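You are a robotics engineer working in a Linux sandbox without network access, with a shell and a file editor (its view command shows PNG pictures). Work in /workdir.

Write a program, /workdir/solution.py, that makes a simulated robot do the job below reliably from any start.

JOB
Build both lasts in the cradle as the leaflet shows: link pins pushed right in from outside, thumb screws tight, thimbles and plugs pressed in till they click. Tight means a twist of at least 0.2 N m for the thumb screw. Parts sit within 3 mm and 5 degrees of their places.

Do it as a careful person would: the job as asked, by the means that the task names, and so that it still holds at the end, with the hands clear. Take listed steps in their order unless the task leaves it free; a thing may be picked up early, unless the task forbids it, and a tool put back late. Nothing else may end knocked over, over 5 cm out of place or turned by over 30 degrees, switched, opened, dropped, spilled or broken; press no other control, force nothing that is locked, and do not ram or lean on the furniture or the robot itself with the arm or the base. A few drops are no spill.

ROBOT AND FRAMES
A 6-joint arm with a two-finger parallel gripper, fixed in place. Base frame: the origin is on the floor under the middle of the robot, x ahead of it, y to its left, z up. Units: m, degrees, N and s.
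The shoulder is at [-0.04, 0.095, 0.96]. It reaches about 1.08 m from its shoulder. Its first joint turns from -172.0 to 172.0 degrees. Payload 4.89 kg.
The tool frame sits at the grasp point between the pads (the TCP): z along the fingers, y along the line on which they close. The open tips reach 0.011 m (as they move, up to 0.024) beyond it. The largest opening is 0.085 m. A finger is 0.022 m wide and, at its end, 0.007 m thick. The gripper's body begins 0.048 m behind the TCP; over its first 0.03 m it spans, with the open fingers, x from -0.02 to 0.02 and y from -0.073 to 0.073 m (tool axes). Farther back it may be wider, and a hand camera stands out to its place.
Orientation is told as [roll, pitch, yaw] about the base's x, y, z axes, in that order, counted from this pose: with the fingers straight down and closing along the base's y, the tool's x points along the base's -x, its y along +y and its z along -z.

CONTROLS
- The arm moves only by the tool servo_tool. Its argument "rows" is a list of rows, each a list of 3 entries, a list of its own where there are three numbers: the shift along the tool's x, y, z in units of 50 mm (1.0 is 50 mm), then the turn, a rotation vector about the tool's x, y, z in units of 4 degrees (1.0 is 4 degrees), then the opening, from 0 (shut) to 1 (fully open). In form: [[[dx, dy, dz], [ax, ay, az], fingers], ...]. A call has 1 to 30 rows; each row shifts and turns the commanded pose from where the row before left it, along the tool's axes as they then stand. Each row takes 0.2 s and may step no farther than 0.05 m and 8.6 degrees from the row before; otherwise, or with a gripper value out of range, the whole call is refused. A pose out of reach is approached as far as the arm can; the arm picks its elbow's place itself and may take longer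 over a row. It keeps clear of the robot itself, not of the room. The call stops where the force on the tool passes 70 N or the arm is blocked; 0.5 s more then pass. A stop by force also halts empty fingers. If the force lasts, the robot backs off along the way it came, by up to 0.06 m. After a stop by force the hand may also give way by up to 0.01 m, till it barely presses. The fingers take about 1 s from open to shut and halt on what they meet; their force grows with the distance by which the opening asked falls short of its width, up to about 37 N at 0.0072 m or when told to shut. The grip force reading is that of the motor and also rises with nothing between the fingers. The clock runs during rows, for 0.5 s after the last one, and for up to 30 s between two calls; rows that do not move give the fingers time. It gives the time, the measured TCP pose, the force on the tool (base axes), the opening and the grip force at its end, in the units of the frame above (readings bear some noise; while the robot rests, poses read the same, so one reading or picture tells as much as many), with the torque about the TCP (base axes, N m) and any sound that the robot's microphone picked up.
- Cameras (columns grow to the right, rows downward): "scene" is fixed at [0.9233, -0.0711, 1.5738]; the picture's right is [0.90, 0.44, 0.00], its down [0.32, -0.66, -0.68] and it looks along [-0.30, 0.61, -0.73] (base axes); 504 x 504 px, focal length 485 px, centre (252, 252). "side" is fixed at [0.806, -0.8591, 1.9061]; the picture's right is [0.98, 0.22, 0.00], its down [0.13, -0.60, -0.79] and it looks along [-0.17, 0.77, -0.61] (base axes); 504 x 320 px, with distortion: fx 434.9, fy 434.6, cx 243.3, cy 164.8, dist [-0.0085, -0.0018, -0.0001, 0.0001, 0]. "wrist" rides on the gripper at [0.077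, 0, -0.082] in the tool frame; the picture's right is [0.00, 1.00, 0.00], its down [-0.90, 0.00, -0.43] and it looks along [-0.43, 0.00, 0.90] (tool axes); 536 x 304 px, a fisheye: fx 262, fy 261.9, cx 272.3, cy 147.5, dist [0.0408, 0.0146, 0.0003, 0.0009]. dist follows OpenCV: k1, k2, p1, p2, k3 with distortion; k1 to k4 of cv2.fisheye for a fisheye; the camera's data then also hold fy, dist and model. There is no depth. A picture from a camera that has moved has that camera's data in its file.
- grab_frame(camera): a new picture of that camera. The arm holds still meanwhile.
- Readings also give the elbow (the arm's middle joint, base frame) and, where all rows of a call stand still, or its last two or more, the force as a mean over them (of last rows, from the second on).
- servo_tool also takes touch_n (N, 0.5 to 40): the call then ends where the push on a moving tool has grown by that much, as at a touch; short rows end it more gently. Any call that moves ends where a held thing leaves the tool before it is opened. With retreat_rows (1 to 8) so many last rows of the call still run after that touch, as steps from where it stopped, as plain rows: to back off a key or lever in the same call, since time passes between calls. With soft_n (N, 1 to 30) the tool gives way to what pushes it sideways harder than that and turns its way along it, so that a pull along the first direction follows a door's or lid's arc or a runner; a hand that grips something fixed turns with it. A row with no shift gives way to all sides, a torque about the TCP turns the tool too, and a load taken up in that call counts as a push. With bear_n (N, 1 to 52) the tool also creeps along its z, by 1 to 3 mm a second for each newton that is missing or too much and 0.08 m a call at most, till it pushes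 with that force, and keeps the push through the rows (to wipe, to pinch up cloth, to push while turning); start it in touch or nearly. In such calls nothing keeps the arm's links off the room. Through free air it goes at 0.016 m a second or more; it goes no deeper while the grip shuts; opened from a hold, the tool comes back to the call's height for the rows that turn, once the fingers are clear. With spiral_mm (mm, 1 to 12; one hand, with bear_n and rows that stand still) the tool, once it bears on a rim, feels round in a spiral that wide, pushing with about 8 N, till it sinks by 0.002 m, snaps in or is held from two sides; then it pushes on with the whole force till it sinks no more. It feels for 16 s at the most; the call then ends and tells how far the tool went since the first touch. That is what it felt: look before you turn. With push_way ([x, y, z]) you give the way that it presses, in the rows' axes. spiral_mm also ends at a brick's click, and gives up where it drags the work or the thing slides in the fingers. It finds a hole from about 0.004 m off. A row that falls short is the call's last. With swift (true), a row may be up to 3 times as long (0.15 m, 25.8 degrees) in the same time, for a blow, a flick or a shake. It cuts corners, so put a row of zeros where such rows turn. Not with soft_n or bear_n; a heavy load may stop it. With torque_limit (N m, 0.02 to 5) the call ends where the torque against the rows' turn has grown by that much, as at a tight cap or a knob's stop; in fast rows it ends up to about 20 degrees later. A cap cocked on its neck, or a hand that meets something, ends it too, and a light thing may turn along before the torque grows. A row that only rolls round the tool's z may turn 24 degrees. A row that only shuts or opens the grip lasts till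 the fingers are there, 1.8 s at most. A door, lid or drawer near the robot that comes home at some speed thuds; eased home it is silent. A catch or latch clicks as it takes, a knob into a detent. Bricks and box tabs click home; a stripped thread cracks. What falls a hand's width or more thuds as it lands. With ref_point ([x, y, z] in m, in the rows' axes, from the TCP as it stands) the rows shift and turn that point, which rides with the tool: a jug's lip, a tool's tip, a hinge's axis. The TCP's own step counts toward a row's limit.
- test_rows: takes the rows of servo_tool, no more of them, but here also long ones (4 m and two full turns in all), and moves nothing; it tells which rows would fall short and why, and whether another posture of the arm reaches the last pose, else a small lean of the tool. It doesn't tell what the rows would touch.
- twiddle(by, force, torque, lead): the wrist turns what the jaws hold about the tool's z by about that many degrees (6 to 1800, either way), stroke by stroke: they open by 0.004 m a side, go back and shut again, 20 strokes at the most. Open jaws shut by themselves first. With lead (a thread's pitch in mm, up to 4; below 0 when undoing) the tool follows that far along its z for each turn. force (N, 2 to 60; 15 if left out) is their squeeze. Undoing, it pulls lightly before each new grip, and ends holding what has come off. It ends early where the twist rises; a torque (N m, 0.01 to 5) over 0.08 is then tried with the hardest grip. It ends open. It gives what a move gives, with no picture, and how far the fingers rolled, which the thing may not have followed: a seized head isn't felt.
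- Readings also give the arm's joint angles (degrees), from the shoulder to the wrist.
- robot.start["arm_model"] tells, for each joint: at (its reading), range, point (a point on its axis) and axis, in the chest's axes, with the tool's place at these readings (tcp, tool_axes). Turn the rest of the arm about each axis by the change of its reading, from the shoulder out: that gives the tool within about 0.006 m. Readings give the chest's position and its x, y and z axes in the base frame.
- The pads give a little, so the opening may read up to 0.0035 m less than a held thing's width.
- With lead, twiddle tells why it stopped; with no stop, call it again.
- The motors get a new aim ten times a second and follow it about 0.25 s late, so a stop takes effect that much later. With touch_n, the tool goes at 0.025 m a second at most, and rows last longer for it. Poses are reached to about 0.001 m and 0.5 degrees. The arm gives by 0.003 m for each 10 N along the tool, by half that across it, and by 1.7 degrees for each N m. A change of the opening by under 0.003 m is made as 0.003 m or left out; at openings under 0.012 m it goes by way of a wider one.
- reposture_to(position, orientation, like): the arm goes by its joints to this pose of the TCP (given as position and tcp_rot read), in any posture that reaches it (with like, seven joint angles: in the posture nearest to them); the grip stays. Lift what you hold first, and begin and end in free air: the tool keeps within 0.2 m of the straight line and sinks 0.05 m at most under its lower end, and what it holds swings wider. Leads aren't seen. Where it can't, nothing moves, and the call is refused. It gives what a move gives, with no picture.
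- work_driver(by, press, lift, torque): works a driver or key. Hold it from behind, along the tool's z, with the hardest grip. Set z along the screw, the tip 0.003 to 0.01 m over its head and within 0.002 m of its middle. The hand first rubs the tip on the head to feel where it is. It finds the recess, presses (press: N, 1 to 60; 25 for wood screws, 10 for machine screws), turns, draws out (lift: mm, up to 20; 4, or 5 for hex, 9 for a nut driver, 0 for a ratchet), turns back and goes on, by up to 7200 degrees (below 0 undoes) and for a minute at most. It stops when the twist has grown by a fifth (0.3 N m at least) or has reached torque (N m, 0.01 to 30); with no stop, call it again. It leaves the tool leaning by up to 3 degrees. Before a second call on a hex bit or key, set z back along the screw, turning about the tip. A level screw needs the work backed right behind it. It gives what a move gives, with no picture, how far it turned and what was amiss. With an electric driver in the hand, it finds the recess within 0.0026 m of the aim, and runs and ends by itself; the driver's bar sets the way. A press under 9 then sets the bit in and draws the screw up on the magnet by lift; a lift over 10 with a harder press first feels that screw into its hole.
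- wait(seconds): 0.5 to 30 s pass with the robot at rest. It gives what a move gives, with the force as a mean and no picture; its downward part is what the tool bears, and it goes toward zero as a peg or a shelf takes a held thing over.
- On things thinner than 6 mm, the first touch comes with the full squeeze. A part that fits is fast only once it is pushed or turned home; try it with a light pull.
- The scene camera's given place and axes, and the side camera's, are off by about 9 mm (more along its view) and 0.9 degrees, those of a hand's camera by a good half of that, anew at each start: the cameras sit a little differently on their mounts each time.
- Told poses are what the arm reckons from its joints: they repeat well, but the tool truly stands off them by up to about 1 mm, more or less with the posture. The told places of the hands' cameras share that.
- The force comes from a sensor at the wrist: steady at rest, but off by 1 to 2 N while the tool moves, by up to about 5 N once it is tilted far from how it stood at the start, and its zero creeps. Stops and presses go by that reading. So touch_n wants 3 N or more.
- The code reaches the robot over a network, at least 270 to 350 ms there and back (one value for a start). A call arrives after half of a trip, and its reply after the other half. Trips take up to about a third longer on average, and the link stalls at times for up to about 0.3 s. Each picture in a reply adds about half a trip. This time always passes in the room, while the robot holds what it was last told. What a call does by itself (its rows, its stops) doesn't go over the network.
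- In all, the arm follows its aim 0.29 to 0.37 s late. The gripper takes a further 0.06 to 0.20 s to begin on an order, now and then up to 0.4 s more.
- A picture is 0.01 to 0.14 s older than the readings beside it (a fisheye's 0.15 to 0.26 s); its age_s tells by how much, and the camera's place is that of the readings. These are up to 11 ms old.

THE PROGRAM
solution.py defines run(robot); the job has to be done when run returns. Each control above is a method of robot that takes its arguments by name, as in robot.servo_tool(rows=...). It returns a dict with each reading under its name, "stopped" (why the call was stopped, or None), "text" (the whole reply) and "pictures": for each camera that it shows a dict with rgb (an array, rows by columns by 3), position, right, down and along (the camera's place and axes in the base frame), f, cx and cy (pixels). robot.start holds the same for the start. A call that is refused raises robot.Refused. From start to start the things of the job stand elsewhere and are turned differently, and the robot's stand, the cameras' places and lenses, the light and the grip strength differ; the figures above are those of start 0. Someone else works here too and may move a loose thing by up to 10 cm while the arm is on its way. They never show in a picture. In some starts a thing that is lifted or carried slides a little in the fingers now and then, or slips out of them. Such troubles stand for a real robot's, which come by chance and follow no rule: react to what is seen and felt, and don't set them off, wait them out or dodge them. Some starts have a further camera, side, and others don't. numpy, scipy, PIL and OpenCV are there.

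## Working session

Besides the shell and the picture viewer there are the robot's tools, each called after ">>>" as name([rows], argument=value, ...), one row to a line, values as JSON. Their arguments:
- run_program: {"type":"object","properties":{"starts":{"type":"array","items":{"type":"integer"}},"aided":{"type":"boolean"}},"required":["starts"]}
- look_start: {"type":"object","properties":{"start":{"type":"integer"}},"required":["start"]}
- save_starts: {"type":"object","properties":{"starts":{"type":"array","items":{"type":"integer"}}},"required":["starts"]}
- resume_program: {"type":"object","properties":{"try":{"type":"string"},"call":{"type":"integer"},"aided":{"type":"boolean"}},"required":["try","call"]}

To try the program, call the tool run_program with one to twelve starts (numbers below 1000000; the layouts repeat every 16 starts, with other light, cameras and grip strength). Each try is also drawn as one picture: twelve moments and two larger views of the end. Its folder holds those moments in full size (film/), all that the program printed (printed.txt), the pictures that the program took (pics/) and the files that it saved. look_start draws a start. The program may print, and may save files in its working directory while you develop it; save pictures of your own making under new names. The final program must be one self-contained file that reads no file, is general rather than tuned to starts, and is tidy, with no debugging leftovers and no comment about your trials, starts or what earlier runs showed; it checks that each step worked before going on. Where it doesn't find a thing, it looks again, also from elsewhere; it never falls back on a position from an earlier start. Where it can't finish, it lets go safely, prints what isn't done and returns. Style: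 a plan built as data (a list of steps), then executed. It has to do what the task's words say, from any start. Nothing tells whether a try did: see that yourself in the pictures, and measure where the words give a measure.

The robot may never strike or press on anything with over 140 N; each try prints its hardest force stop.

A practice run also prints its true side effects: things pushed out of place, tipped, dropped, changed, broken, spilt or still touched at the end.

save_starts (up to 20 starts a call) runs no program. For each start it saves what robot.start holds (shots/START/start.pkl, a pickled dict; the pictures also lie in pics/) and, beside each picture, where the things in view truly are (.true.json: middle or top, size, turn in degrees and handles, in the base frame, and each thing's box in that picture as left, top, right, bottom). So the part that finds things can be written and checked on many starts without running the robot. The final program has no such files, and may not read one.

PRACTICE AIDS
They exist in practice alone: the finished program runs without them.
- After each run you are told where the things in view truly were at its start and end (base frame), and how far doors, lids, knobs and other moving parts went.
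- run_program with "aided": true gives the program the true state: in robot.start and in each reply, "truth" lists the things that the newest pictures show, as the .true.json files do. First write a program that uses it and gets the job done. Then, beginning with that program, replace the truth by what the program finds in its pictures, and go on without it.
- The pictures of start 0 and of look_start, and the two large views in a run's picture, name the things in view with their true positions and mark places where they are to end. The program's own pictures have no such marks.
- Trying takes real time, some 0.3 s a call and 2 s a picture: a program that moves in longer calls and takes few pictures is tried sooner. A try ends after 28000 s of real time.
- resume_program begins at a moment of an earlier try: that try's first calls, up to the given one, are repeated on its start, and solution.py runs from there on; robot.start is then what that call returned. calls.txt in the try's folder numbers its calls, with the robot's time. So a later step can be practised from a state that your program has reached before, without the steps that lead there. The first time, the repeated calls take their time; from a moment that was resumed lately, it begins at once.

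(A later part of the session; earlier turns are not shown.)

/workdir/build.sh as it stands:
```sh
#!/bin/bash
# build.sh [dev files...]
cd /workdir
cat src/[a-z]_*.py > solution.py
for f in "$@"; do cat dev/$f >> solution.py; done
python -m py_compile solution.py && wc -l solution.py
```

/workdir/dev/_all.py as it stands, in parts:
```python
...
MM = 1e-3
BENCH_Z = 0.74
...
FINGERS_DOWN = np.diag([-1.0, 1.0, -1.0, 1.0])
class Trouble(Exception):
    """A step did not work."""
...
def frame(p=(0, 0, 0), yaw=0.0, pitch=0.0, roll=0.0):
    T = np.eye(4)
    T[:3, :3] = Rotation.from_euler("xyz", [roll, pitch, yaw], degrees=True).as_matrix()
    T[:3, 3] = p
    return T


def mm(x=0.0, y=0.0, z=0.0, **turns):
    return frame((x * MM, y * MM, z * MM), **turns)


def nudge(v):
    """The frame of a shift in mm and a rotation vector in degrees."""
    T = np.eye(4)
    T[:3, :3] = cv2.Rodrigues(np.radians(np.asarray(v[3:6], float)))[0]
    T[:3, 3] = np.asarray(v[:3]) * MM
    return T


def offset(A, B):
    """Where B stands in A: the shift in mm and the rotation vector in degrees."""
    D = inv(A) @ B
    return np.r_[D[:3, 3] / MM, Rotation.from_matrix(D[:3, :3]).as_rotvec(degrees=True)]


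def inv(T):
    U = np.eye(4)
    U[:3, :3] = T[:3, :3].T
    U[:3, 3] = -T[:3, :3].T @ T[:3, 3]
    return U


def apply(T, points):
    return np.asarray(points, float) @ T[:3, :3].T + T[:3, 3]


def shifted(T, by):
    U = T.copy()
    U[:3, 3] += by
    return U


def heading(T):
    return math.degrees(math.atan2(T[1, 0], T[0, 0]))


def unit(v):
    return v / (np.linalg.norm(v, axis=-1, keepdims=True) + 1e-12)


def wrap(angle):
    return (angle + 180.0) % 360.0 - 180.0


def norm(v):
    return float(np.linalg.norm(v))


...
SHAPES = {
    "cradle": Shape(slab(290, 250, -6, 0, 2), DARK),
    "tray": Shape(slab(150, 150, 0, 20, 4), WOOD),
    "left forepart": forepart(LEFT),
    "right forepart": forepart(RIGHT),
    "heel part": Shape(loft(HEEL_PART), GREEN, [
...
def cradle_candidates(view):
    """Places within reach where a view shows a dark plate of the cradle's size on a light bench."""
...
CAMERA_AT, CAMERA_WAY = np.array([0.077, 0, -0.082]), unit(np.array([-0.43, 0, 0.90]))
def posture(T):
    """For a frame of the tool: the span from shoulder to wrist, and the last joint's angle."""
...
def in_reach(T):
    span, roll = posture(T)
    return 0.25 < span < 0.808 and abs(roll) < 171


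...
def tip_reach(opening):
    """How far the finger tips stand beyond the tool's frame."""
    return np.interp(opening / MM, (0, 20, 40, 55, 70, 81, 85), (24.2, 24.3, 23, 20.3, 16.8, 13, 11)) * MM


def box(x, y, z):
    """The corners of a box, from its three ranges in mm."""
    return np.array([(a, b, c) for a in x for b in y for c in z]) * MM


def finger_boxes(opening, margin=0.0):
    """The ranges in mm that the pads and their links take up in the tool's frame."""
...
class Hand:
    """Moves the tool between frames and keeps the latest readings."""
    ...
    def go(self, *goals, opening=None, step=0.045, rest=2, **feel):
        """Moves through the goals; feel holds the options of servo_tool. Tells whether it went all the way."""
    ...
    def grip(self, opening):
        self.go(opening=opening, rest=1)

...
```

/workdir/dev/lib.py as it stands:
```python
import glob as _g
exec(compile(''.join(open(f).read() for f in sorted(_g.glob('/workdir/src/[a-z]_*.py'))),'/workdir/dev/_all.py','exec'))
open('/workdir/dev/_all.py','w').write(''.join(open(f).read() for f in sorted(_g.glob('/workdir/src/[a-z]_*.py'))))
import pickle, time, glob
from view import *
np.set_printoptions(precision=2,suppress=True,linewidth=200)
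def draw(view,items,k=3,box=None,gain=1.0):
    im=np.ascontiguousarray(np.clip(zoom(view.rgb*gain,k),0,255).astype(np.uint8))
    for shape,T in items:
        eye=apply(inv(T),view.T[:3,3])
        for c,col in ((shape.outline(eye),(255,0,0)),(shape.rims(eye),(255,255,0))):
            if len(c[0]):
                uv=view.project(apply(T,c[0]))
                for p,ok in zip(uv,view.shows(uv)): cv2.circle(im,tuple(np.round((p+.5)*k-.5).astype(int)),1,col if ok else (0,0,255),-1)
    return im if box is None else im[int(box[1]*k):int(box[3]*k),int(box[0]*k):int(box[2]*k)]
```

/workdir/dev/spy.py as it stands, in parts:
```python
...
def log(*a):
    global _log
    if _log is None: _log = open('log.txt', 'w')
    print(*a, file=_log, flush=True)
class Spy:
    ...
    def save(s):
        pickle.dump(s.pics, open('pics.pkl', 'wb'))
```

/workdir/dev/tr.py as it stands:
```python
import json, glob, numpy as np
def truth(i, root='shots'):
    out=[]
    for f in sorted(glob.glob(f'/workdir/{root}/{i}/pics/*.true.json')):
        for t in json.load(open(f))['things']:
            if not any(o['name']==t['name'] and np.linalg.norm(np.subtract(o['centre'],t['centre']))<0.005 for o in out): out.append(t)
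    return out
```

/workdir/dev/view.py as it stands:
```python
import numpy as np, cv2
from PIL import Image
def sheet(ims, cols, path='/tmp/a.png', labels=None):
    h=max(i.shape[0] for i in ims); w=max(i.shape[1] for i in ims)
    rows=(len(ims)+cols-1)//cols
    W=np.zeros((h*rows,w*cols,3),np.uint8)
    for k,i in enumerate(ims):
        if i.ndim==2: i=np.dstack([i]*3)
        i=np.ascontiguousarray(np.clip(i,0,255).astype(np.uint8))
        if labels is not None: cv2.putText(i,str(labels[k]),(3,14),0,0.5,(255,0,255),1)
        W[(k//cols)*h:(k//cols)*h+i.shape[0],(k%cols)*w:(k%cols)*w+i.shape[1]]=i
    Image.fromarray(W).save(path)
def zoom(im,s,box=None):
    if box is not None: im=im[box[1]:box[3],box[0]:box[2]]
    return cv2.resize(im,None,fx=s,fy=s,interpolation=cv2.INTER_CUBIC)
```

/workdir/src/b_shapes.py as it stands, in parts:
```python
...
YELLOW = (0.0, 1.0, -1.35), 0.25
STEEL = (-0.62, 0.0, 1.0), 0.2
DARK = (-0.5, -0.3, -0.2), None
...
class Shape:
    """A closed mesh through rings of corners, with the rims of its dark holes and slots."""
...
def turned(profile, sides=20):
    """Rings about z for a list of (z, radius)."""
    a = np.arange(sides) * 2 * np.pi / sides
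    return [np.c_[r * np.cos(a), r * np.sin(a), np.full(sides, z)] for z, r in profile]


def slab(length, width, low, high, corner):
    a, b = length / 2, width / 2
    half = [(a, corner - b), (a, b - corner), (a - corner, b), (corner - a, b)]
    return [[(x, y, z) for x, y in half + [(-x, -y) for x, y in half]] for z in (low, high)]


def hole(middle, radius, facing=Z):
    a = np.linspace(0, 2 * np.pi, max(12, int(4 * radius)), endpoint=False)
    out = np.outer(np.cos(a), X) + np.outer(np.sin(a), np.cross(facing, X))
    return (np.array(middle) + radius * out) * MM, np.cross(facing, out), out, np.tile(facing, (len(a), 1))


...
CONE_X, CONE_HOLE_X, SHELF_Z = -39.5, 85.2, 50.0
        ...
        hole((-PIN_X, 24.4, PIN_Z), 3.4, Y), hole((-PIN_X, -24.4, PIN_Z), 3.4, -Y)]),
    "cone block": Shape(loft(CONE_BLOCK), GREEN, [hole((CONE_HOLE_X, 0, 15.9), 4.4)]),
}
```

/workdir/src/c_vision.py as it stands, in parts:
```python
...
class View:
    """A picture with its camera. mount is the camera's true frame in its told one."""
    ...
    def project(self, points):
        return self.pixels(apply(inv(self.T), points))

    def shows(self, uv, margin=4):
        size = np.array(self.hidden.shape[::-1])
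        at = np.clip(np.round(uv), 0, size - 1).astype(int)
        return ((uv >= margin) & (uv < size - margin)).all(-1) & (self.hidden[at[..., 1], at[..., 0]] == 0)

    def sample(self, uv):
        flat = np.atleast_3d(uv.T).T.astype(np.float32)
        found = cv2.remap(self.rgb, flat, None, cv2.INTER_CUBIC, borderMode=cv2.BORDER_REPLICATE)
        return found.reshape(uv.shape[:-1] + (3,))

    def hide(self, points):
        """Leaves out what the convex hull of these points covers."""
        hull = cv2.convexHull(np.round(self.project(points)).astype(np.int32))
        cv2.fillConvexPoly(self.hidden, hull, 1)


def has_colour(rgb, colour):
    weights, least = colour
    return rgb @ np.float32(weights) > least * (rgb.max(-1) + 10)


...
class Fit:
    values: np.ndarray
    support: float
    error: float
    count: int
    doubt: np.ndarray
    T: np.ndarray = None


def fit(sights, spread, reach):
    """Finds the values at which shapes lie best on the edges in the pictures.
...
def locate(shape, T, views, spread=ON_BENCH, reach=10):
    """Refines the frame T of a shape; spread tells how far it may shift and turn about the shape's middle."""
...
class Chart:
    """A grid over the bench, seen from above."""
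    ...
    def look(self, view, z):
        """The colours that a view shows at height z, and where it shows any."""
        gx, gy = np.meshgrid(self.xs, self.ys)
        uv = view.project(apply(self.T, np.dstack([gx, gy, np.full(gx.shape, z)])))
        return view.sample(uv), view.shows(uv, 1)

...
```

View /tmp/a.png

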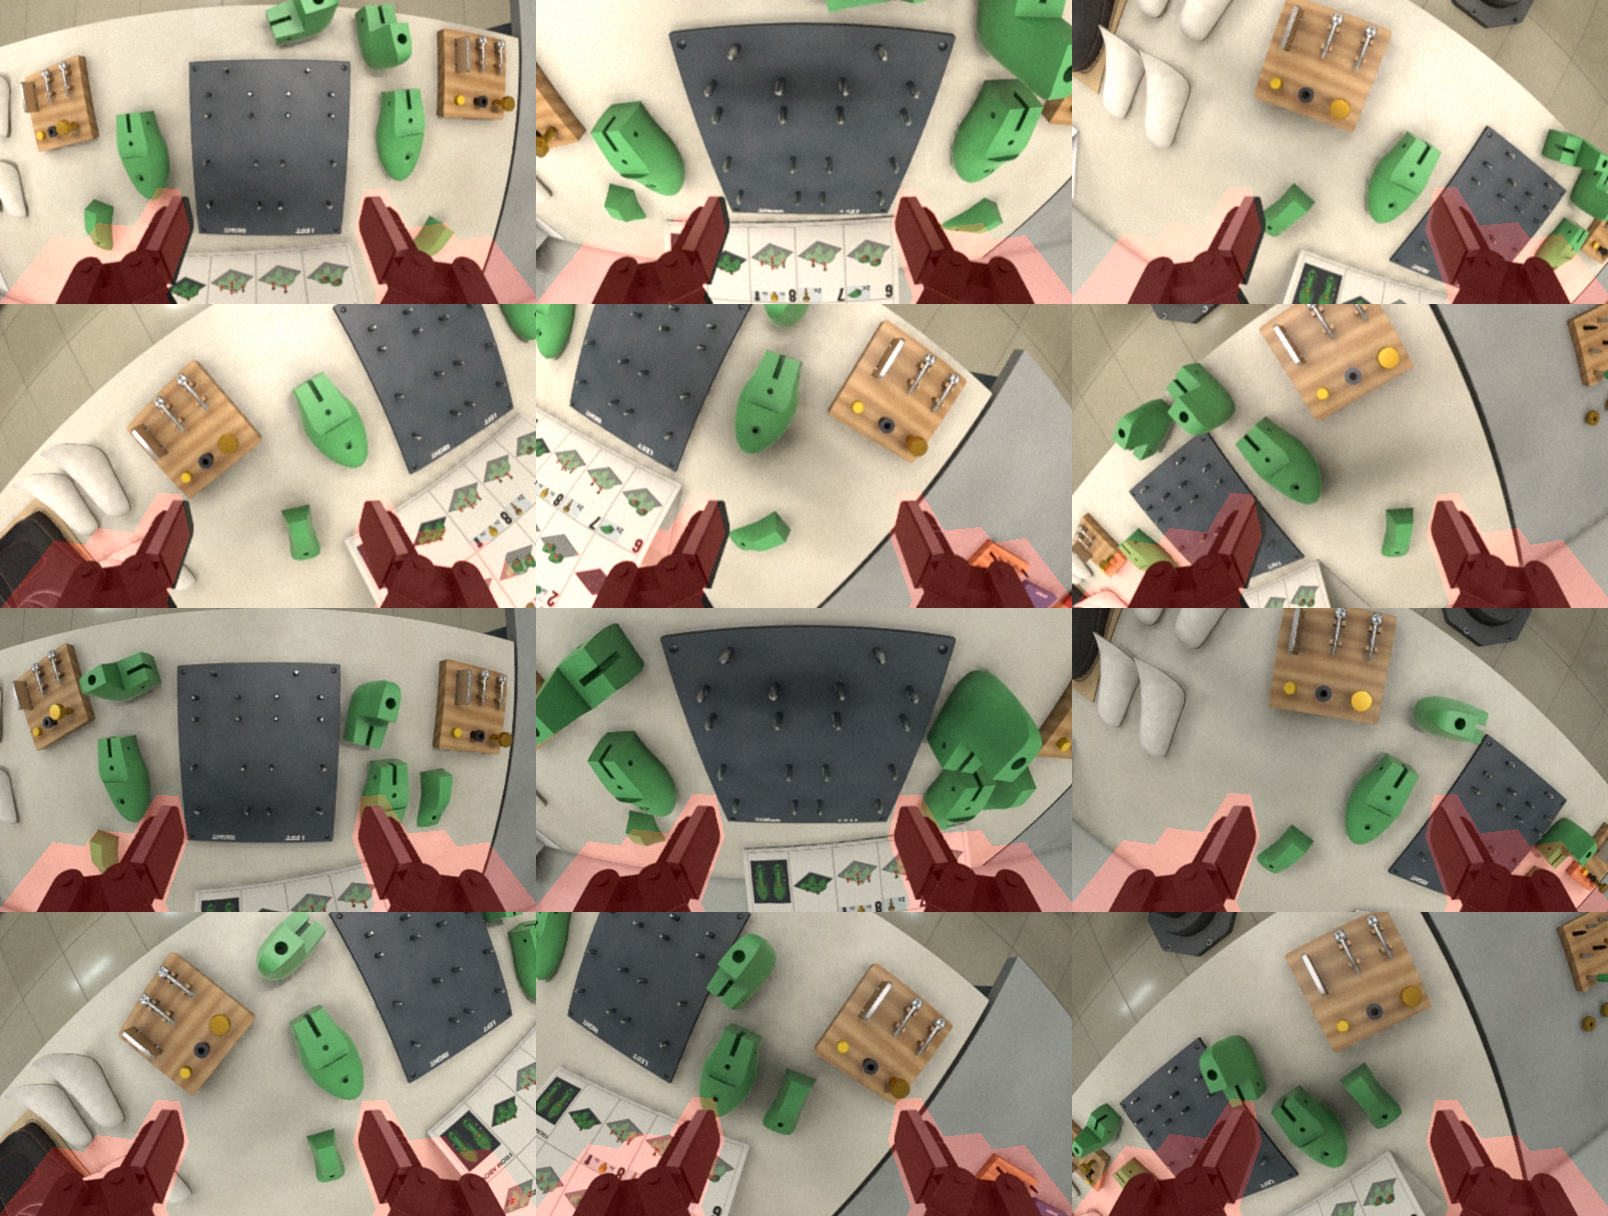

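```bash
cd /workdir; cat >> src/c_vision.py <<'E'
def bench_white(view, cradle):
    """The tint of the bench in a strip round the cradle."""
    chart = Chart(cradle, 0.19, 0.17)
    rgb, shown = chart.look(view, -6 * MM)
    gx, gy = np.meshgrid(chart.xs, chart.ys)
    rgb = rgb[shown & ((abs(gx) > 0.165) | (abs(gy) > 0.145))]
    tint = np.median(rgb[rgb.min(1) > np.median(rgb.min(1))], 0)
    return tint / tint.mean()


def calibrate(views, cradle):
    """Fits the hand camera's mount and the cradle's frame together to views of the cradle."""
    def plate(v):
        return cradle @ nudge((*v[6:9], 0, 0, v[9]))

    def sights(v):
        return [(view, SHAPES["cradle"], inv(view.told @ nudge(v[:6])) @ plate(v)) for view in views]

    result = fit(sights, (8, 8, 10, 1.5, 1.5, 1.5, 20, 20, 1.0, 5), 16)
    result.T = plate(result.values)
    return result


def coloured_share(shape, T, views):
    """How much of a shape at T the views show in its colour."""
    points = apply(T, shape.middle + 0.85 * (shape.skin[::5] - shape.middle))
    hits = []
    for view in views:
        uv = view.project(points)
        hits += list(has_colour(view.sample(uv), shape.colour)[view.shows(uv)])
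    return np.mean(hits) if hits else 0.0


def overlap(shape, T, other, U):
    """The share of a shape's surface that lies over another's ground plan."""
    plan = cv2.convexHull(np.float32(apply(U, other.corners)[:, :2] / MM))
    points = apply(T, shape.skin[::9])[:, :2] / MM
    return np.mean([cv2.pointPolygonTest(plan, tuple(p), False) > 0 for p in points])


def search(kind, views, chart, count):
    """The likeliest places of a shape that stands on the bench, as fits, the best first."""
    shape = SHAPES[kind]
    top, layers = shape.corners[:, 2].max(), []
    for z in top * np.array([0.9] if kind == "tray" else [0.15, 0.45, 0.75]):
        looks = [chart.look(view, z) for view in views]
        seen = sum(shown for _, shown in looks)
        coloured = sum(shown & has_colour(rgb, shape.colour) for rgb, shown in looks)
        layers.append(((coloured / (seen + 0.1)) ** 3, shape.skin[shape.skin[:, 2] > z] - shape.middle * (1, 1, 0)))
    yaws = np.arange(0.0, 90 if kind == "tray" else 360, 7.5)
    fits = []
    for score, T in chart.search(layers, yaws, count, 0.04, 0.4):
        if score > 0.15:
            result = locate(shape, T @ frame(-shape.middle * (1, 1, 0)), views, reach=7)
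            result.share = coloured_share(shape, result.T, views)
            fits.append(result)
    return sorted(fits, key=lambda f: -f.support * f.share)


E
python - <<'E'
s=open('/workdir/src/c_vision.py').read()
s=s.replace("    T: np.ndarray = None\n","    T: np.ndarray = None\n    share: float = 0.0\n")
open('/workdir/src/c_vision.py','w').write(s)
E
cd dev; cat >> lib.py <<'E'
def mkview(d, white=(1,1,1), mount=np.eye(4), margin=1.5):
    v=View(d,white,mount); r=d['tcp_rot']; v.tool=frame(d['tcp'],r[2],r[1],r[0])@FINGERS_DOWN
    for ranges in finger_boxes(d['opening'],margin): v.hide(apply(v.tool,box(*ranges)))
    return v
def pose_of(kind,T): return np.r_[apply(T,SHAPES[kind].middle)*1000,heading(T)]
E
cat > t5.py <<'E'
exec(open('lib.py').read())
from tr import truth
import sys
for k in map(int,sys.argv[2:]):
    P=pickle.load(open(f'../runs/{sys.argv[1]}_start{k}/pics.pkl','rb')); C=pickle.load(open(f'../runs/{sys.argv[1]}_start{k}/C.pkl','rb'))
    t=time.time()
    white=bench_white(mkview(P[0]),C)
    r=calibrate([mkview(d,white,margin=4) for d in P[:7]],C)
    print(k,white,'cal',r.values[:6],r.T[:3,3]*1000,round(heading(r.T),2),'sup %.2f err %.2f'%(r.support,r.error),r.doubt, '%.1fs'%(time.time()-t))
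    M=nudge(r.values[:6]); C=r.T
    V=[mkview(P[i],white,M) for i in (0,7,8,9,10)]
    chart=Chart(C@mm(z=-6),0.36,0.58)
    TT=truth(k%16)
    for kind,n in (('left forepart',4),('right forepart',4),('heel part',5),('cone block',10),('tray',3)):
        t=time.time(); out=[]
        for f in search(kind,V,chart,n):
            p=pose_of(kind,f.T); e=min([(norm(p[:2]-np.array(x['centre'][:2])*1000),wrap(p[3]-x['yaw']),x['name'][:4]) for x in TT])
            out.append('%.2f/%.2f %s %.1f %.0f'%(f.support,f.share,e[2],e[0],e[1]))
        print('  ',kind[:5],' | '.join(out[:5]),'%.1fs'%(time.time()-t))
E
python t5.py 008 0 1 2 3
```

```text
0 [1.08 1.02 0.9 ] cal [-1.31 -3.21 -8.94 -0.75 -0.19 -0.19] [569.34 606.41 746.97] 44.94 sup 0.98 err 0.19 [0.5  0.45 0.37 0.07 0.09 0.21 0.09 0.08 0.38 0.22] 0.3s
   left  0.88/1.00 left 2.2 0 | 0.72/1.00 righ 2.6 4 | 0.29/0.94 left 2.8 -178 | 0.26/0.95 righ 3.3 -175 1.1s
   right 0.87/1.00 righ 1.1 -0 | 0.68/1.00 left 1.1 -4 | 0.29/0.95 left 3.6 174 | 0.27/0.95 righ 3.6 177 0.9s
   heel  0.95/1.00 heel 2.0 1 | 0.88/1.00 heel 2.2 0 | 0.32/0.94 heel 3.0 -179 | 0.29/0.94 righ 25.2 -170 | 0.18/0.90 righ 30.1 -19 0.8s
   cone  0.97/1.00 cone 1.8 0 | 0.90/1.00 cone 1.3 -1 | 0.22/0.97 heel 7.7 -179 | 0.20/0.98 heel 9.5 5 | 0.20/0.96 left 18.8 -161 1.0s
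   tray 0.92/0.91 link 36.4 180 | 0.92/0.90 link 36.4 90 | 0.90/0.92 link 36.4 90 0.2s
1 [1.05 1.02 0.94] cal [-0.38 -1.03 -4.21 -0.14  0.12 -0.78] [463.79 570.08 747.31] 45.18 sup 1.00 err 0.14 [0.51 0.42 0.35 0.06 0.1  0.24 0.08 0.07 0.36 0.25] 0.2s
   left  0.99/1.00 left 1.9 -0 | 0.81/1.00 righ 2.6 4 | 0.30/0.95 righ 6.1 -175 | 0.24/0.97 left 10.9 -176 0.7s
   right 0.99/1.00 righ 1.5 -0 | 0.84/1.00 left 1.8 -4 | 0.28/0.95 righ 6.2 177 | 0.24/0.96 left 17.1 177 0.7s
   heel  0.93/1.00 heel 0.3 -0 | 0.90/0.99 heel 0.8 0 | 0.38/0.96 righ 28.6 -179 | 0.18/0.95 righ 31.9 15 | 0.15/0.96 left 33.7 -8 0.8s
   cone  0.99/1.00 cone 2.2 -0 | 0.97/1.00 cone 2.1 -1 | 0.29/0.96 heel 6.4 179 | 0.27/0.96 heel 6.1 180 | 0.31/0.83 cone 1.7 -176 0.9s
   tray 0.88/0.91 link 37.1 90 | 0.88/0.91 link 37.1 -180 | 0.87/0.86 link 35.5 90 0.1s
2 [1.09 1.02 0.89] cal [ 0.44  6.94  1.66  0.1   0.28 -0.39] [606.05 498.82 746.29] 45.21 sup 0.98 err 0.11 [0.5  0.42 0.34 0.06 0.09 0.23 0.08 0.07 0.36 0.24] 0.2s
   left  0.99/1.00 left 2.3 -0 | 0.82/1.00 righ 1.7 5 | 0.30/0.96 righ 5.8 -174 | 0.29/0.98 left 16.3 -173 0.7s
   right 0.98/1.00 righ 2.0 0 | 0.88/1.00 left 2.5 -4 | 0.29/0.95 righ 5.5 177 | 0.28/0.99 left 14.0 178 0.7s
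   heel  0.90/1.00 heel 0.6 0 | 0.82/1.00 heel 1.1 -1 | 0.25/0.95 heel 0.9 -174 | 0.23/0.94 left 37.7 15 | 0.19/0.95 righ 32.2 12 0.7s
   cone  0.99/1.00 cone 1.9 -0 | 0.98/1.00 cone 1.4 0 | 0.23/0.96 left 30.4 -12 | 0.21/0.96 heel 15.2 3 | 0.20/0.99 heel 5.0 -4 1.4s
   tray 0.96/0.92 link 36.6 90 | 0.96/0.91 link 36.6 -180 | 0.92/0.85 link 35.6 90 0.2s
3 [1.05 1.02 0.93] cal [-0.18 -0.62 -1.59  0.04  0.35 -0.26] [534.45 571.79 747.12] 45.26 sup 0.95 err 0.12 [0.52 0.42 0.35 0.06 0.1  0.22 0.08 0.07 0.36 0.23] 0.3s
   left  1.00/1.00 left 2.2 -0 | 0.78/1.00 righ 2.8 5 | 0.35/0.96 left 5.6 -176 | 0.31/0.95 righ 4.4 -175 1.1s
   right 0.95/1.00 righ 1.2 1 | 0.89/1.00 left 0.9 -4 | 0.33/0.97 left 5.5 173 | 0.29/0.95 righ 4.5 179 1.2s
   heel  0.94/1.00 heel 1.1 1 | 0.91/1.00 heel 1.1 -0 | 0.26/0.96 heel 1.1 -175 | 0.24/0.95 left 35.2 -8 | 0.18/0.94 righ 30.3 12 0.9s
   cone  1.00/1.00 cone 2.2 0 | 0.97/1.00 cone 2.5 0 | 0.19/0.99 left 24.6 -20 | 0.19/0.97 heel 8.2 -6 | 0.18/0.97 heel 11.9 2 1.1s
   tray 0.94/0.88 link 36.5 -179 | 0.94/0.86 link 36.5 91 | 0.90/0.88 link 38.3 91 0.1s
```

```bash
cd /workdir/dev; cat > t6.py <<'E'
exec(open('lib.py').read())
S=pickle.load(open('survey0.pkl','rb'))
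sheet([zoom(S[i]['rgb'],2,(90,0,450,290)) for i in (31,35,38,33)],2)
E
python t6.py
```

```text
(no output)
```

View /tmp/a.png

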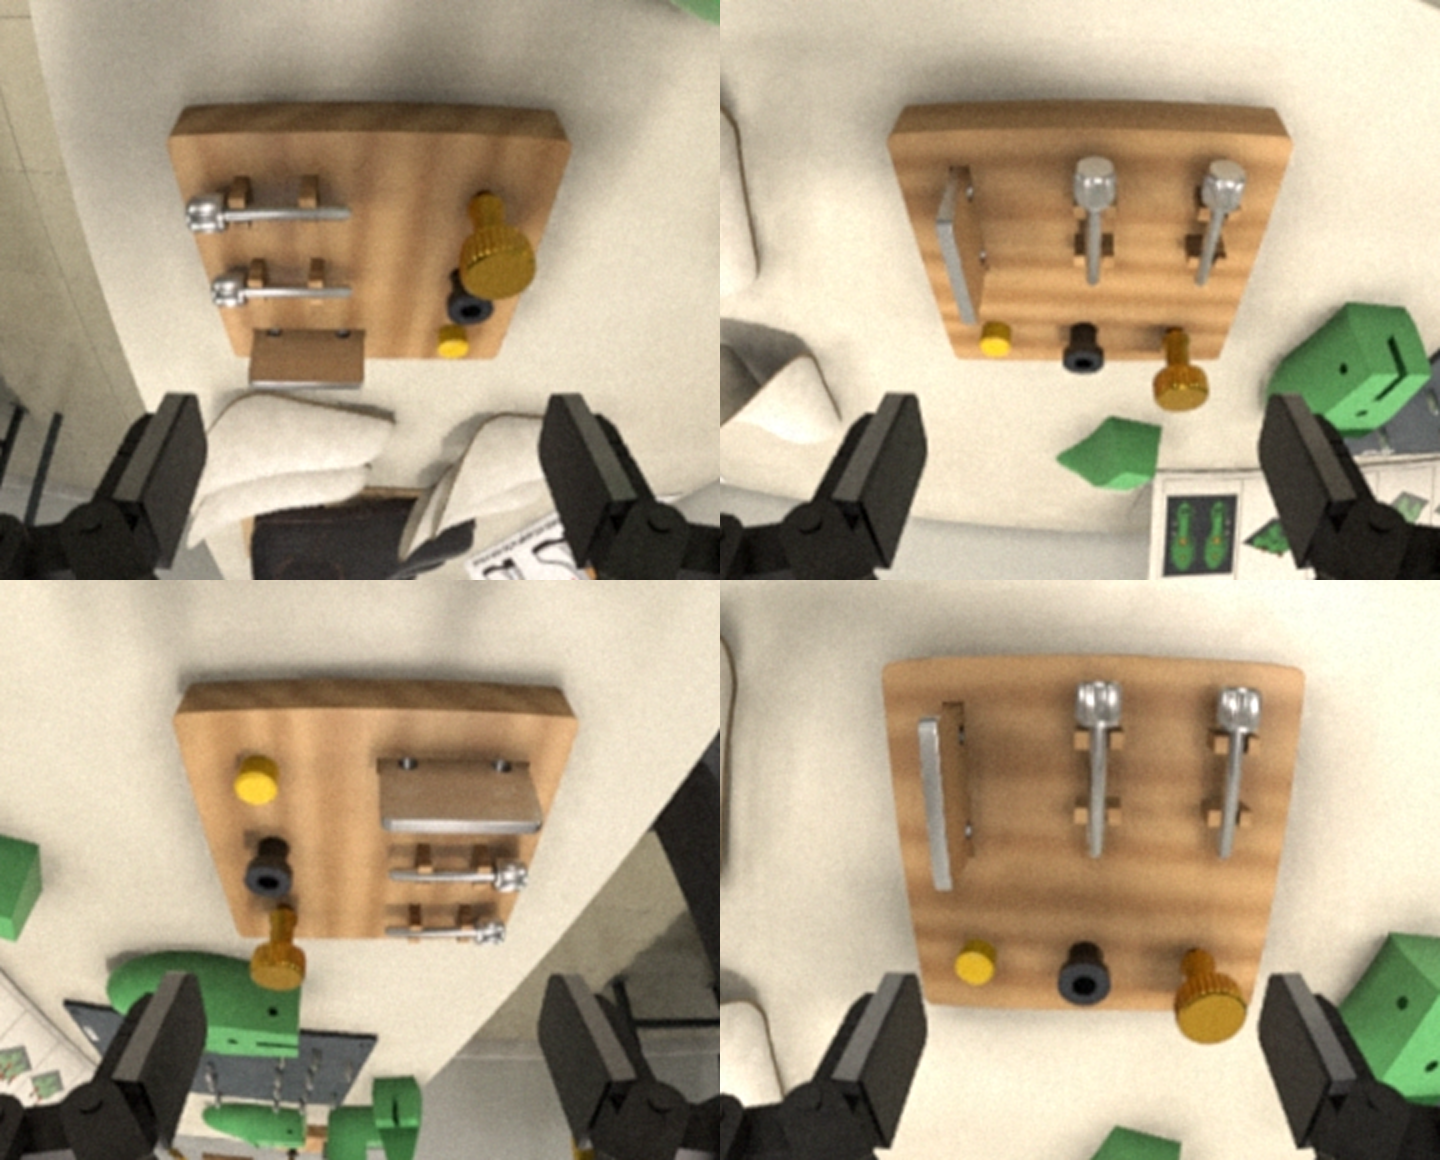

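```bash
cd /workdir; python - <<'E'
s=open('/workdir/src/b_shapes.py').read()
s=s.replace('''[hole((CONE_HOLE_X, 0, 15.9), 4.4)]),
}''','''[hole((CONE_HOLE_X, 0, 15.9), 4.4)]),
    # The frame of a piece of hardware lies in the middle of its top, or of its head's end.
    "link plate": Shape(slab(58, 6, -44, 0, 0.2), STEEL),
    "link pin": Shape(turned([(-61, 2.2), (-60, 2.75), (-14.1, 2.75), (-14, 6.5), (-13, 7), (-1, 7), (0, 6.3)]), STEEL),
    "thumb screw": Shape(turned([(-57, 3.5), (-43.1, 3.5), (-43, 4), (-14.1, 4), (-14, 13), (0, 13)]), BRASS),
    "thimble": Shape(turned([(-36, 7), (-4.1, 7), (-4, 10.5), (0, 10.5)]), DARK),
    "plug": Shape(turned([(-22, 4), (-8.1, 4), (-8, 8), (0, 8)]), YELLOW),
}

# What each tray holds, and where.
IN_TRAY = [("link plate", mm(-30, -49, 54)), ("link pin", mm(-67.5, 1.6, 34, pitch=-90)),
           ("link pin", mm(-67.5, 47.7, 34, pitch=-90)), ("thumb screw", mm(45, 45, 63)),
           ("thimble", mm(45, -1.8, 42)), ("plug", mm(45, -47, 34))]''')
s=s.replace("STEEL = (","BRASS = (0.0, 0.5, -1.0), 0.1\nSTEEL = (")
open('/workdir/src/b_shapes.py','w').write(s)
E
cd dev; cat > t7.py <<'E'
exec(open('lib.py').read())
S=pickle.load(open('survey0.pkl','rb'))
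for s in S: s['opening']=0.085
C=mm(569.3,606.4,746.5,yaw=45)
white=bench_white(mkview(S[1]),C)
r=calibrate([mkview(d,white,margin=4) for d in S[:9]],C); M=nudge(r.values[:6]); print(r.values,white)
V=[mkview(S[i],white,M) for i in range(29,40)]
T0=mm(807,213,740.5,yaw=55)@mm(30,49)
f=locate(SHAPES['tray'],T0,V,spread=(10,10,2,0,0,5),reach=6); print(f.values,f.support,f.error,f.T[:3,3]*1000); T=f.T
for v in V:
    g=locate(SHAPES['tray'],T,[v],spread=(5,5,0,0,0,5),reach=4); print('  single',g.values[[0,1,5]],round(g.support,2))
ims=[]
for i in (2,6,9,4):
    v=V[i]; uv=v.project(apply(T,(0,0,0.03)))
    ims.append(draw(v,[(SHAPES[k],T@U) for k,U in IN_TRAY],k=4,box=(uv[0]-100,max(0,uv[1]-80),uv[0]+100,uv[1]+70)))
sheet(ims,2)
v=V[4]
for k,U in IN_TRAY:
    print(k,[np.round(w.sample(w.project(apply(T@U,[(0,0,0),(0,0.003,-0.007),(0,0,-0.025)])))).astype(int).tolist() for w in (V[4],V[2])])
print(v.sample(v.project(apply(T,[(0,0,0.02),(0.02,0.02,0.02),(0.01,0.05,0.02),(0.1,0,0)]))))
E
python t7.py
```

```text
[-1.22 -3.24 -8.39 -0.74 -0.2  -0.05  0.03  0.01 -0.04 -0.2 ] [1.08 1.02 0.91]
[-0.12  0.74  0.52  0.    0.   -0.66] 0.8819907644946127 0.3048979256581194 [783.4  266.01 741.02]
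  single [ 0.17 -0.08  0.04] 0.82
  single [ 0.2  -0.22  0.02] 0.88
  single [0.12 0.62 0.03] 0.81
  single [0.16 0.21 0.01] 0.82
  single [0.07 0.21 0.03] 0.94
  single [-0.19  0.47  0.1 ] 0.97
  single [-0.31 -0.15 -0.03] 0.94
  single [-0.26 -0.11  0.03] 0.93
  single [-0.07 -0.08  0.08] 0.9
  single [-0.19 -0.58  0.  ] 0.81
  single [ 0.04 -0.26 -0.  ] 0.87
link plate [[[133, 133, 141], [124, 95, 70], [125, 96, 69]], [[151, 151, 156], [133, 108, 81], [117, 92, 71]]]
link pin [[[160, 147, 140], [170, 172, 184], [135, 138, 144]], [[167, 171, 180], [223, 232, 248], [225, 232, 255]]]
link pin [[[194, 182, 181], [162, 166, 176], [144, 148, 157]], [[134, 138, 146], [235, 242, 267], [202, 206, 221]]]
thumb screw [[[165, 130, 39], [168, 133, 44], [134, 86, 21]], [[130, 101, 35], [133, 101, 37], [106, 74, 12]]]
thimble [[[5, 6, 6], [41, 45, 50], [27, 21, 15]], [[5, 8, 5], [43, 42, 42], [115, 80, 25]]]
plug [[[208, 175, 41], [211, 178, 47], [118, 92, 46]], [[230, 201, 63], [159, 130, 43], [69, 59, 54]]]
[[142.04 112.68  86.22]
 [138.72 108.63  74.8 ]
 [200.35 167.26 127.77]
 [213.21 212.42 213.04]]
```

View /tmp/a.png

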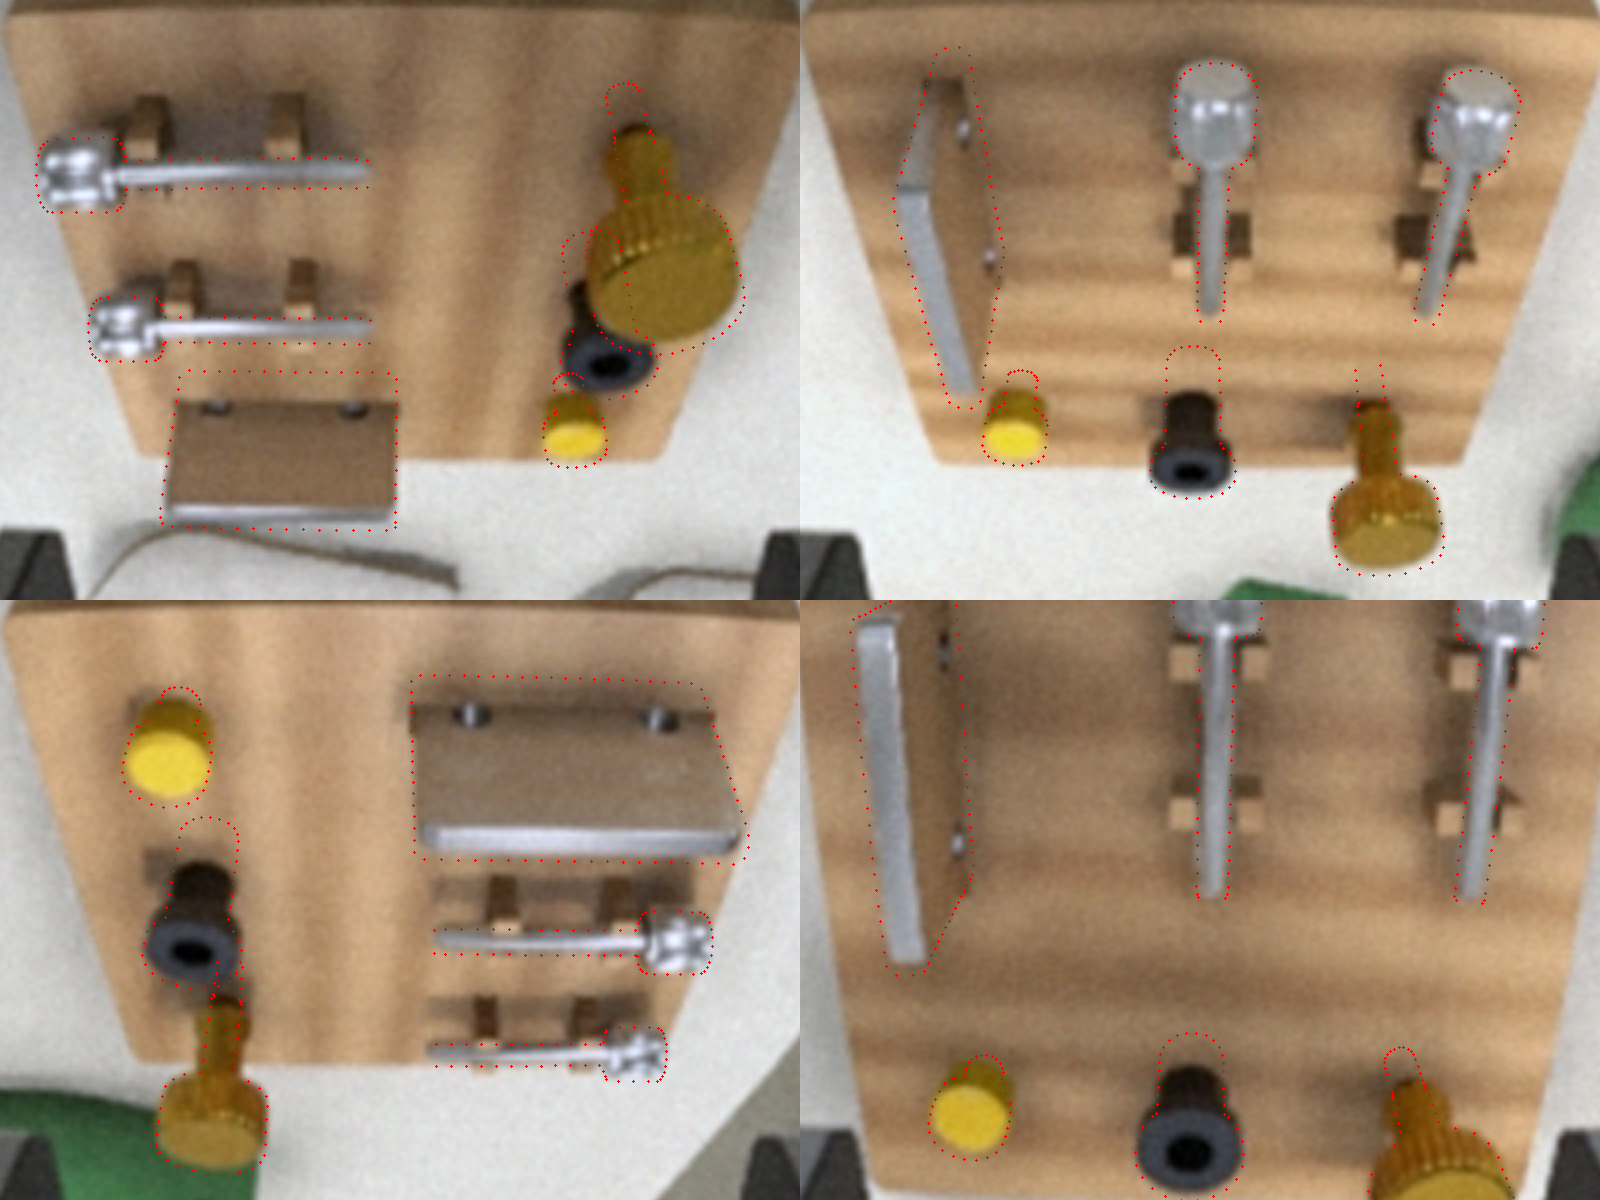

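```bash
cd /workdir/dev; cat > t8.py <<'E'
exec(open('lib.py').read())
from tr import truth
for k in range(16):
    for t in truth(k):
        if t['name'] in ('cone block','left forepart','right forepart','heel part'):
            sh=SHAPES[t['name']]; T=frame((*t['centre'][:2],0.74),t['yaw'])@frame(-sh.middle*(1,1,0))
            x,z,w={'c':(38,8,42),'l':(66,4,81),'r':(66,4,81),'h':(-55,32,55)}[t['name'][0]]
            res=None
            for p in range(0,-71,-5):
                G=T@mm(x,0,z+11*math.sin(math.radians(-p)),pitch=p)@FINGERS_DOWN@frame((0,0,-tip_reach(w*MM)))
                if in_reach(G) and in_reach(shifted(G,(0,0,0.02))): res=p;break
            if res!=0: print(k,t['name'],t['centre'],t['yaw'],'radial %.0f'%math.degrees(math.atan2(t['centre'][1],t['centre'][0]-.06)),'pitch',res,np.round(posture(G),3))
E
python t8.py
```

```text
0 heel part [0.326, 0.596, 0.787] -124.0 radial 66 pitch None [  0.86 179.55]
0 cone block [0.487, 0.946, 0.763] 17.0 radial 66 pitch None [ 0.85 24.38]
0 cone block [0.913, 0.476, 0.763] 29.0 radial 29 pitch -15 [ 0.79 -8.12]
2 cone block [0.496, 0.856, 0.763] 45.0 radial 63 pitch -10 [ 0.8  10.55]
3 cone block [0.891, 0.496, 0.763] 32.0 radial 31 pitch -10 [ 0.8  -9.55]
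7 heel part [0.294, 0.588, 0.787] -119.0 radial 68 pitch None [  0.84 178.82]
11 cone block [0.48, 0.959, 0.763] 72.0 radial 66 pitch -30 [  0.8  -13.14]
```

```bash
cd /workdir; cat > src/e_bench.py <<'E'
# ---------------------------------------------------------------- the bench

WOODEN_PARTS = {"left forepart": 1, "right forepart": 1, "heel part": 2, "cone block": 2}
CLEAR_HEIGHT = 0.13       # over the bench: everything on it but the leaflet is lower
CLEAR_OF_LEAFLET = 0.07   # in the cradle's x: journeys keep to the robot's side of this
BODY = [((-42, 42), (-45, 45), (-200, -64)), ((-20, 20), (-30, 30), (-70, -48)), ((40, 106), (-22, 22), (-130, -72))]


@dataclass(eq=False)
class Thing:
    kind: str
    T: np.ndarray
    tray: "Thing" = None
    in_tray: np.ndarray = None
    built: bool = False

    @property
    def shape(self):
        return SHAPES[self.kind]

    @property
    def middle(self):
        return apply(self.T, self.shape.middle)


def pulled_in(T):
    """T, drawn towards the robot as far as the arm needs."""
    while posture(T)[0] > 0.803:
        T = shifted(T, -0.005 * unit(T[:3, 3] * (1, 1, 0)))
    return T


def vantage(target, distance, yaw, pitch=10):
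    """A frame of the tool in reach from which the camera looks at target."""
    for lean in np.arange(pitch, -31, -5):
        T = frame(yaw=yaw, pitch=lean) @ FINGERS_DOWN
        T[:3, 3] = target - T[:3, :3] @ (CAMERA_AT + distance * CAMERA_WAY)
        if in_reach(T):
            break
    return pulled_in(T)


class Bench:
    """Knows where the things are, and takes the hand about among them."""

    def __init__(self, hand):
        self.hand, self.things, self.cradle = hand, [], None
        self.held, self.in_hand = None, None

    @property
    def top(self):
        return self.cradle @ mm(z=-6)

    def loose(self, kind):
        return [thing for thing in self.things if thing.kind == kind and not thing.built]

    def raised(self, T):
        """T, lifted till the fingers and their load pass over the things on the bench."""
        points = box((-11, 11), (-50, 50), (24,))
        if self.held:
            points = np.vstack([points, apply(self.in_hand, self.held.shape.corners)])
        return pulled_in(shifted(T, Z * max(0, BENCH_Z + CLEAR_HEIGHT - apply(T, points)[:, 2].min())))

    def travel(self, goal, opening=None):
        """Goes up, across clear of the leaflet, and down to goal."""
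        start, end = self.raised(self.hand.aim), self.raised(goal)
        way = [start, end, goal]
        if self.cradle is not None and norm(end[:2, 3] - start[:2, 3]) > 0.05:
            way[1:1] = [shifted(T, -self.cradle[:3, 0] * max(0, apply(inv(self.cradle), T[:3, 3])[0] - CLEAR_OF_LEAFLET))
                        for T in (start, end)]
        if not self.hand.go(*way, opening=opening):
            raise Trouble(f"the arm did not get to where it was sent ({self.hand.stopped})")

    def look_from(self, T):
        self.travel(T)
        return self.hand.look()

    def clear(self, T, opening, but=(), margin=2.5):
        """Whether the gripper at T touches neither the bench nor a thing."""
        points = apply(inv(T), np.vstack([apply(thing.T, thing.shape.skin) for thing in self.things if thing not in but])) / MM
        for ranges in finger_boxes(opening) + BODY:
            low, high = np.array(ranges).T
            if ((points > low - margin) & (points < high + margin)).all(1).any():
                return False
            if apply(T, box(*ranges))[:, 2].min() < self.top[2, 3] + MM:
                return False
        return True

    # ---- finding things

    def find_cradle(self):
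        """Finds the cradle and, by it, how the hand camera sits on its mount."""
        hand, fixed = self.hand, self.hand.robot.start["pictures"]
        guesses = [T for name in ("scene", "side") if name in fixed for _, T in cradle_candidates(View(fixed[name]))]
        guesses += [frame(yaw=swing) @ frame((0.7, 0, BENCH_Z)) for swing in (45, 15, 75, -15, -45, -75)]
        for guess in guesses:
            first = self.look_from(vantage(guess[:3, 3], 0.40, heading(guess), 15))
            found = [T for score, T in cradle_candidates(first) if score > 1.3]
            if not found:
                continue
            hand.white = hand.white * bench_white(first, found[0])
            views = [self.look_from(vantage(found[0][:3, 3], distance, heading(found[0]) + turn, pitch))
                     for turn, pitch, distance in ((0, -20, 0.3), (-45, 0, 0.26), (-90, 10, 0.26),
                                                   (45, 0, 0.26), (90, 10, 0.26), (115, 0, 0.26))]
            result = calibrate(views, found[0])
            if result.support > 0.75:
                hand.mount, self.cradle = nudge(result.values[:6]), result.T
                self.things.append(Thing("cradle", self.cradle, built=True))
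                return
        raise Trouble("the cradle was not found")

    def overview(self, turn=25):
        return [self.look_from(vantage(apply(self.cradle, (x, y, 0)), 0.38, heading(self.cradle) + yaw))
                for x, y, yaw in ((0, 0.3, turn), (0, 0.3, -turn), (-0.06, 0, 0), (0, -0.3, turn), (0, -0.3, -turn))]

    def find_parts(self, views):
        """Finds the wooden parts that are not built in yet. Tells whether all were seen."""
        kept = [thing for thing in self.things if thing.built or thing.kind not in WOODEN_PARTS]
        chart, found = Chart(self.top, 0.38, 0.6), []
        wanted = {kind: count - sum(thing.kind == kind for thing in kept) for kind, count in WOODEN_PARTS.items()}
        fits = [(result, kind) for kind in wanted if wanted[kind]
                for result in search(kind, views, chart, 12) if result.support > 0.5 and result.share > 0.9]
        for result, kind in sorted(fits, key=lambda pair: -pair[0].support):
            others = [thing for thing in found + kept if thing.kind in WOODEN_PARTS]
            if wanted[kind] and all(overlap(SHAPES[kind], result.T, thing.shape, thing.T) < 0.25 for thing in others):
                found.append(Thing(kind, result.T))
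                wanted[kind] -= 1
        self.things = kept + found
        return not any(wanted.values())

    def find_trays(self, views):
        """Finds both trays, each turned so that its plug and its screw are where they show."""
        def yellowness(T):
            spots = np.array([apply(T @ U, (0, 0, 0)) for kind, U in IN_TRAY if kind in ("plug", "thumb screw")])
            return np.mean([has_colour(view.sample(uv), YELLOW)[k] for view in views for uv in [view.project(spots)]
                            for k in np.flatnonzero(view.shows(uv))] or [0])

        trays = []
        for result in search("tray", views, Chart(self.top, 0.38, 0.6), 6):
            T = max((result.T @ frame(yaw=turn) for turn in (0, 90, 180, 270)), key=yellowness)
            if result.support > 0.5 and yellowness(T) > 0.6 and all(norm(T[:3, 3] - t.T[:3, 3]) > 0.1 for t in trays):
                trays.append(Thing("tray", T))
        if len(trays) >= 2:
            for tray in trays[:2]:
                self.things += [tray] + [Thing(kind, tray.T @ U, tray, U) for kind, U in IN_TRAY]
        return len(trays) >= 2

    def survey(self):
        """Finds what is loose on the bench, looking from other sides while something is missing."""
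        for turn in (25, 55, 80):
            views = self.overview(turn)
            if self.find_parts(views) & (bool(self.loose("tray")) or self.find_trays(views)):
                return
        raise Trouble("not all parts were found")


E
cat > dev/lab.py <<'E'
def truth_pose(spy, thing):
    name = {'thimble':'steel thimble','plug':'size plug'}.get(thing.kind, thing.kind)
    c = [t for t in (spy.truth or []) if t['name']==name]
    if not c: return None
    t = min(c, key=lambda t: norm(np.array(t['centre'])-thing.middle))
    return t
def show_truth(spy, b, names=None):
    for t in spy.truth or []:
        p = apply(inv(b.cradle), t['centre'])*1000
        if (names and t['name'] in names) or (not names and abs(p[0])<150 and abs(p[1])<130):
            log('      TRUTH', t['name'], p.round(1), 'yaw', round(wrap(t['yaw']-heading(b.cradle)),1), 'tilt', t['tilt'], {k:v for k,v in t.items() if k not in ('name','centre','size','yaw','tilt','box')})
def snap(spy, b, label=''):
    r = b.hand.robot; b.hand.robot = None
    state = dict(cradle=b.cradle, white=b.hand.white, mount=b.hand.mount, aim=b.hand.aim, asked=b.hand.asked, in_hand=b.in_hand,
                 held=b.things.index(b.held) if b.held else None,
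                 things=[(t.kind, t.T, b.things.index(t.tray) if t.tray else None, t.in_tray, t.built) for t in b.things], extra=getattr(b,'extra',None))
    pickle.dump(state, open(f'state_{spy.n}.pkl','wb')); b.hand.robot = r
    log('== SNAP', spy.n, label)
def restore(b, path):
    s = pickle.load(open(path,'rb')); h = b.hand
    b.cradle, h.white, h.mount, h.aim, h.asked, b.in_hand = s['cradle'], s['white'], s['mount'], s['aim'], s['asked'], s['in_hand']
    b.things = [Thing(k, T, None, U, built) for k, T, _, U, built in s['things']]
    for t, x in zip(b.things, s['things']): t.tray = None if x[2] is None else b.things[x[2]]
    b.held = None if s['held'] is None else b.things[s['held']]; b.extra = s['extra']
def down(x, z, width, yaw=0, pitch=0):
    return mm(x, 0, z + 11*abs(math.sin(math.radians(pitch))), yaw=yaw, pitch=pitch) @ FINGERS_DOWN @ frame((0, 0, -tip_reach(width*MM)))
def rel(b, T): return offset(b.cradle, T).round(2)
E
cat > dev/ex7.py <<'E'
def wood(spy, b, thing, G, opening, goal):
    h = b.hand
    b.travel(shifted(thing.T @ G, Z*0.10), opening=opening); v = h.look()
    f = locate(thing.shape, thing.T, [v]); log('hover fit', f.values, f.support, f.error); thing.T = f.T
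    log('  est', thing.middle*1000, heading(thing.T), truth_pose(spy, thing), 'clear', b.clear(thing.T@G, opening, [thing]))
    if f.support < 0.6: raise Trouble('moved')
    h.go(shifted(thing.T @ G, Z*0.05))
    h.go(thing.T @ G, touch_n=6)
    h.grip(0); b.held, b.in_hand = thing, inv(h.pose) @ thing.T
    h.go(shifted(h.aim, Z*0.04)); v = h.look()
    f = locate(thing.shape, h.pose @ b.in_hand, [v], spread=(5,3,5,3,5,3)); log('in hand', f.values, f.support, f.error, f.doubt)
    b.in_hand = inv(h.pose) @ f.T
    b.travel(shifted(goal @ inv(b.in_hand), Z*0.03 if 'fore' in thing.kind else Z*0.06)); v = h.look()
    f = locate(thing.shape, h.pose @ b.in_hand, [v], spread=(5,3,5,3,5,3)); log('in hand', f.values, f.support, f.error, f.doubt)
    b.in_hand = inv(h.pose) @ f.T
    h.go(shifted(goal @ inv(b.in_hand), Z*0.024))
    h.go(shifted(goal @ inv(b.in_hand), -Z*0.004), touch_n=7)
    log('placed at', rel(b, h.pose @ b.in_hand))
    h.go(rest=2); 
    h.grip(opening); b.held = None; thing.built = True; thing.T = goal
    h.go(shifted(h.aim, Z*0.10)); v = h.look()
    f = locate(thing.shape, goal, [v], spread=(5,5,0,0,0,3)); log('after', f.values, f.support, f.error); thing.T = f.T
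    show_truth(spy, b); snap(spy, b, thing.kind)
def run(robot):
    spy = Spy(robot); b = Bench(Hand(spy)); h = b.hand
    try:
        b.find_cradle(); log('mount', offset(np.eye(4), h.mount), b.cradle[:3,3], heading(b.cradle))
        b.survey()
        for t in b.things: log(t.kind, rel(b, t.T))
        snap(spy, b, 'survey')
        for kind, side in (('left forepart', 1), ('right forepart', -1)):
            for k in range(2):
                try: wood(spy, b, b.loose(kind)[0], down(66, 4, 81), 0.085, b.cradle @ mm(-27.5, 60*side)); break
                except Trouble as e: log(e); b.survey()
        for kind, side in (('left forepart', 1), ('right forepart', -1)):
            fore = [t for t in b.things if t.kind == kind][0]
            for k in range(2):
                try: wood(spy, b, max(b.loose('heel part'), key=lambda t: side*rel(b, t.T)[1]), down(-55, 31, 55), 0.072, b.cradle @ mm(rel(b, fore.T)[0]-0.7, 60*side)); break
                except Trouble as e: log(e); b.survey()
    except Exception: log(traceback.format_exc()); print(traceback.format_exc())
    finally: spy.save()
E
./build.sh spy.py lab.py ex7.py
```

```text
909 solution.py
```

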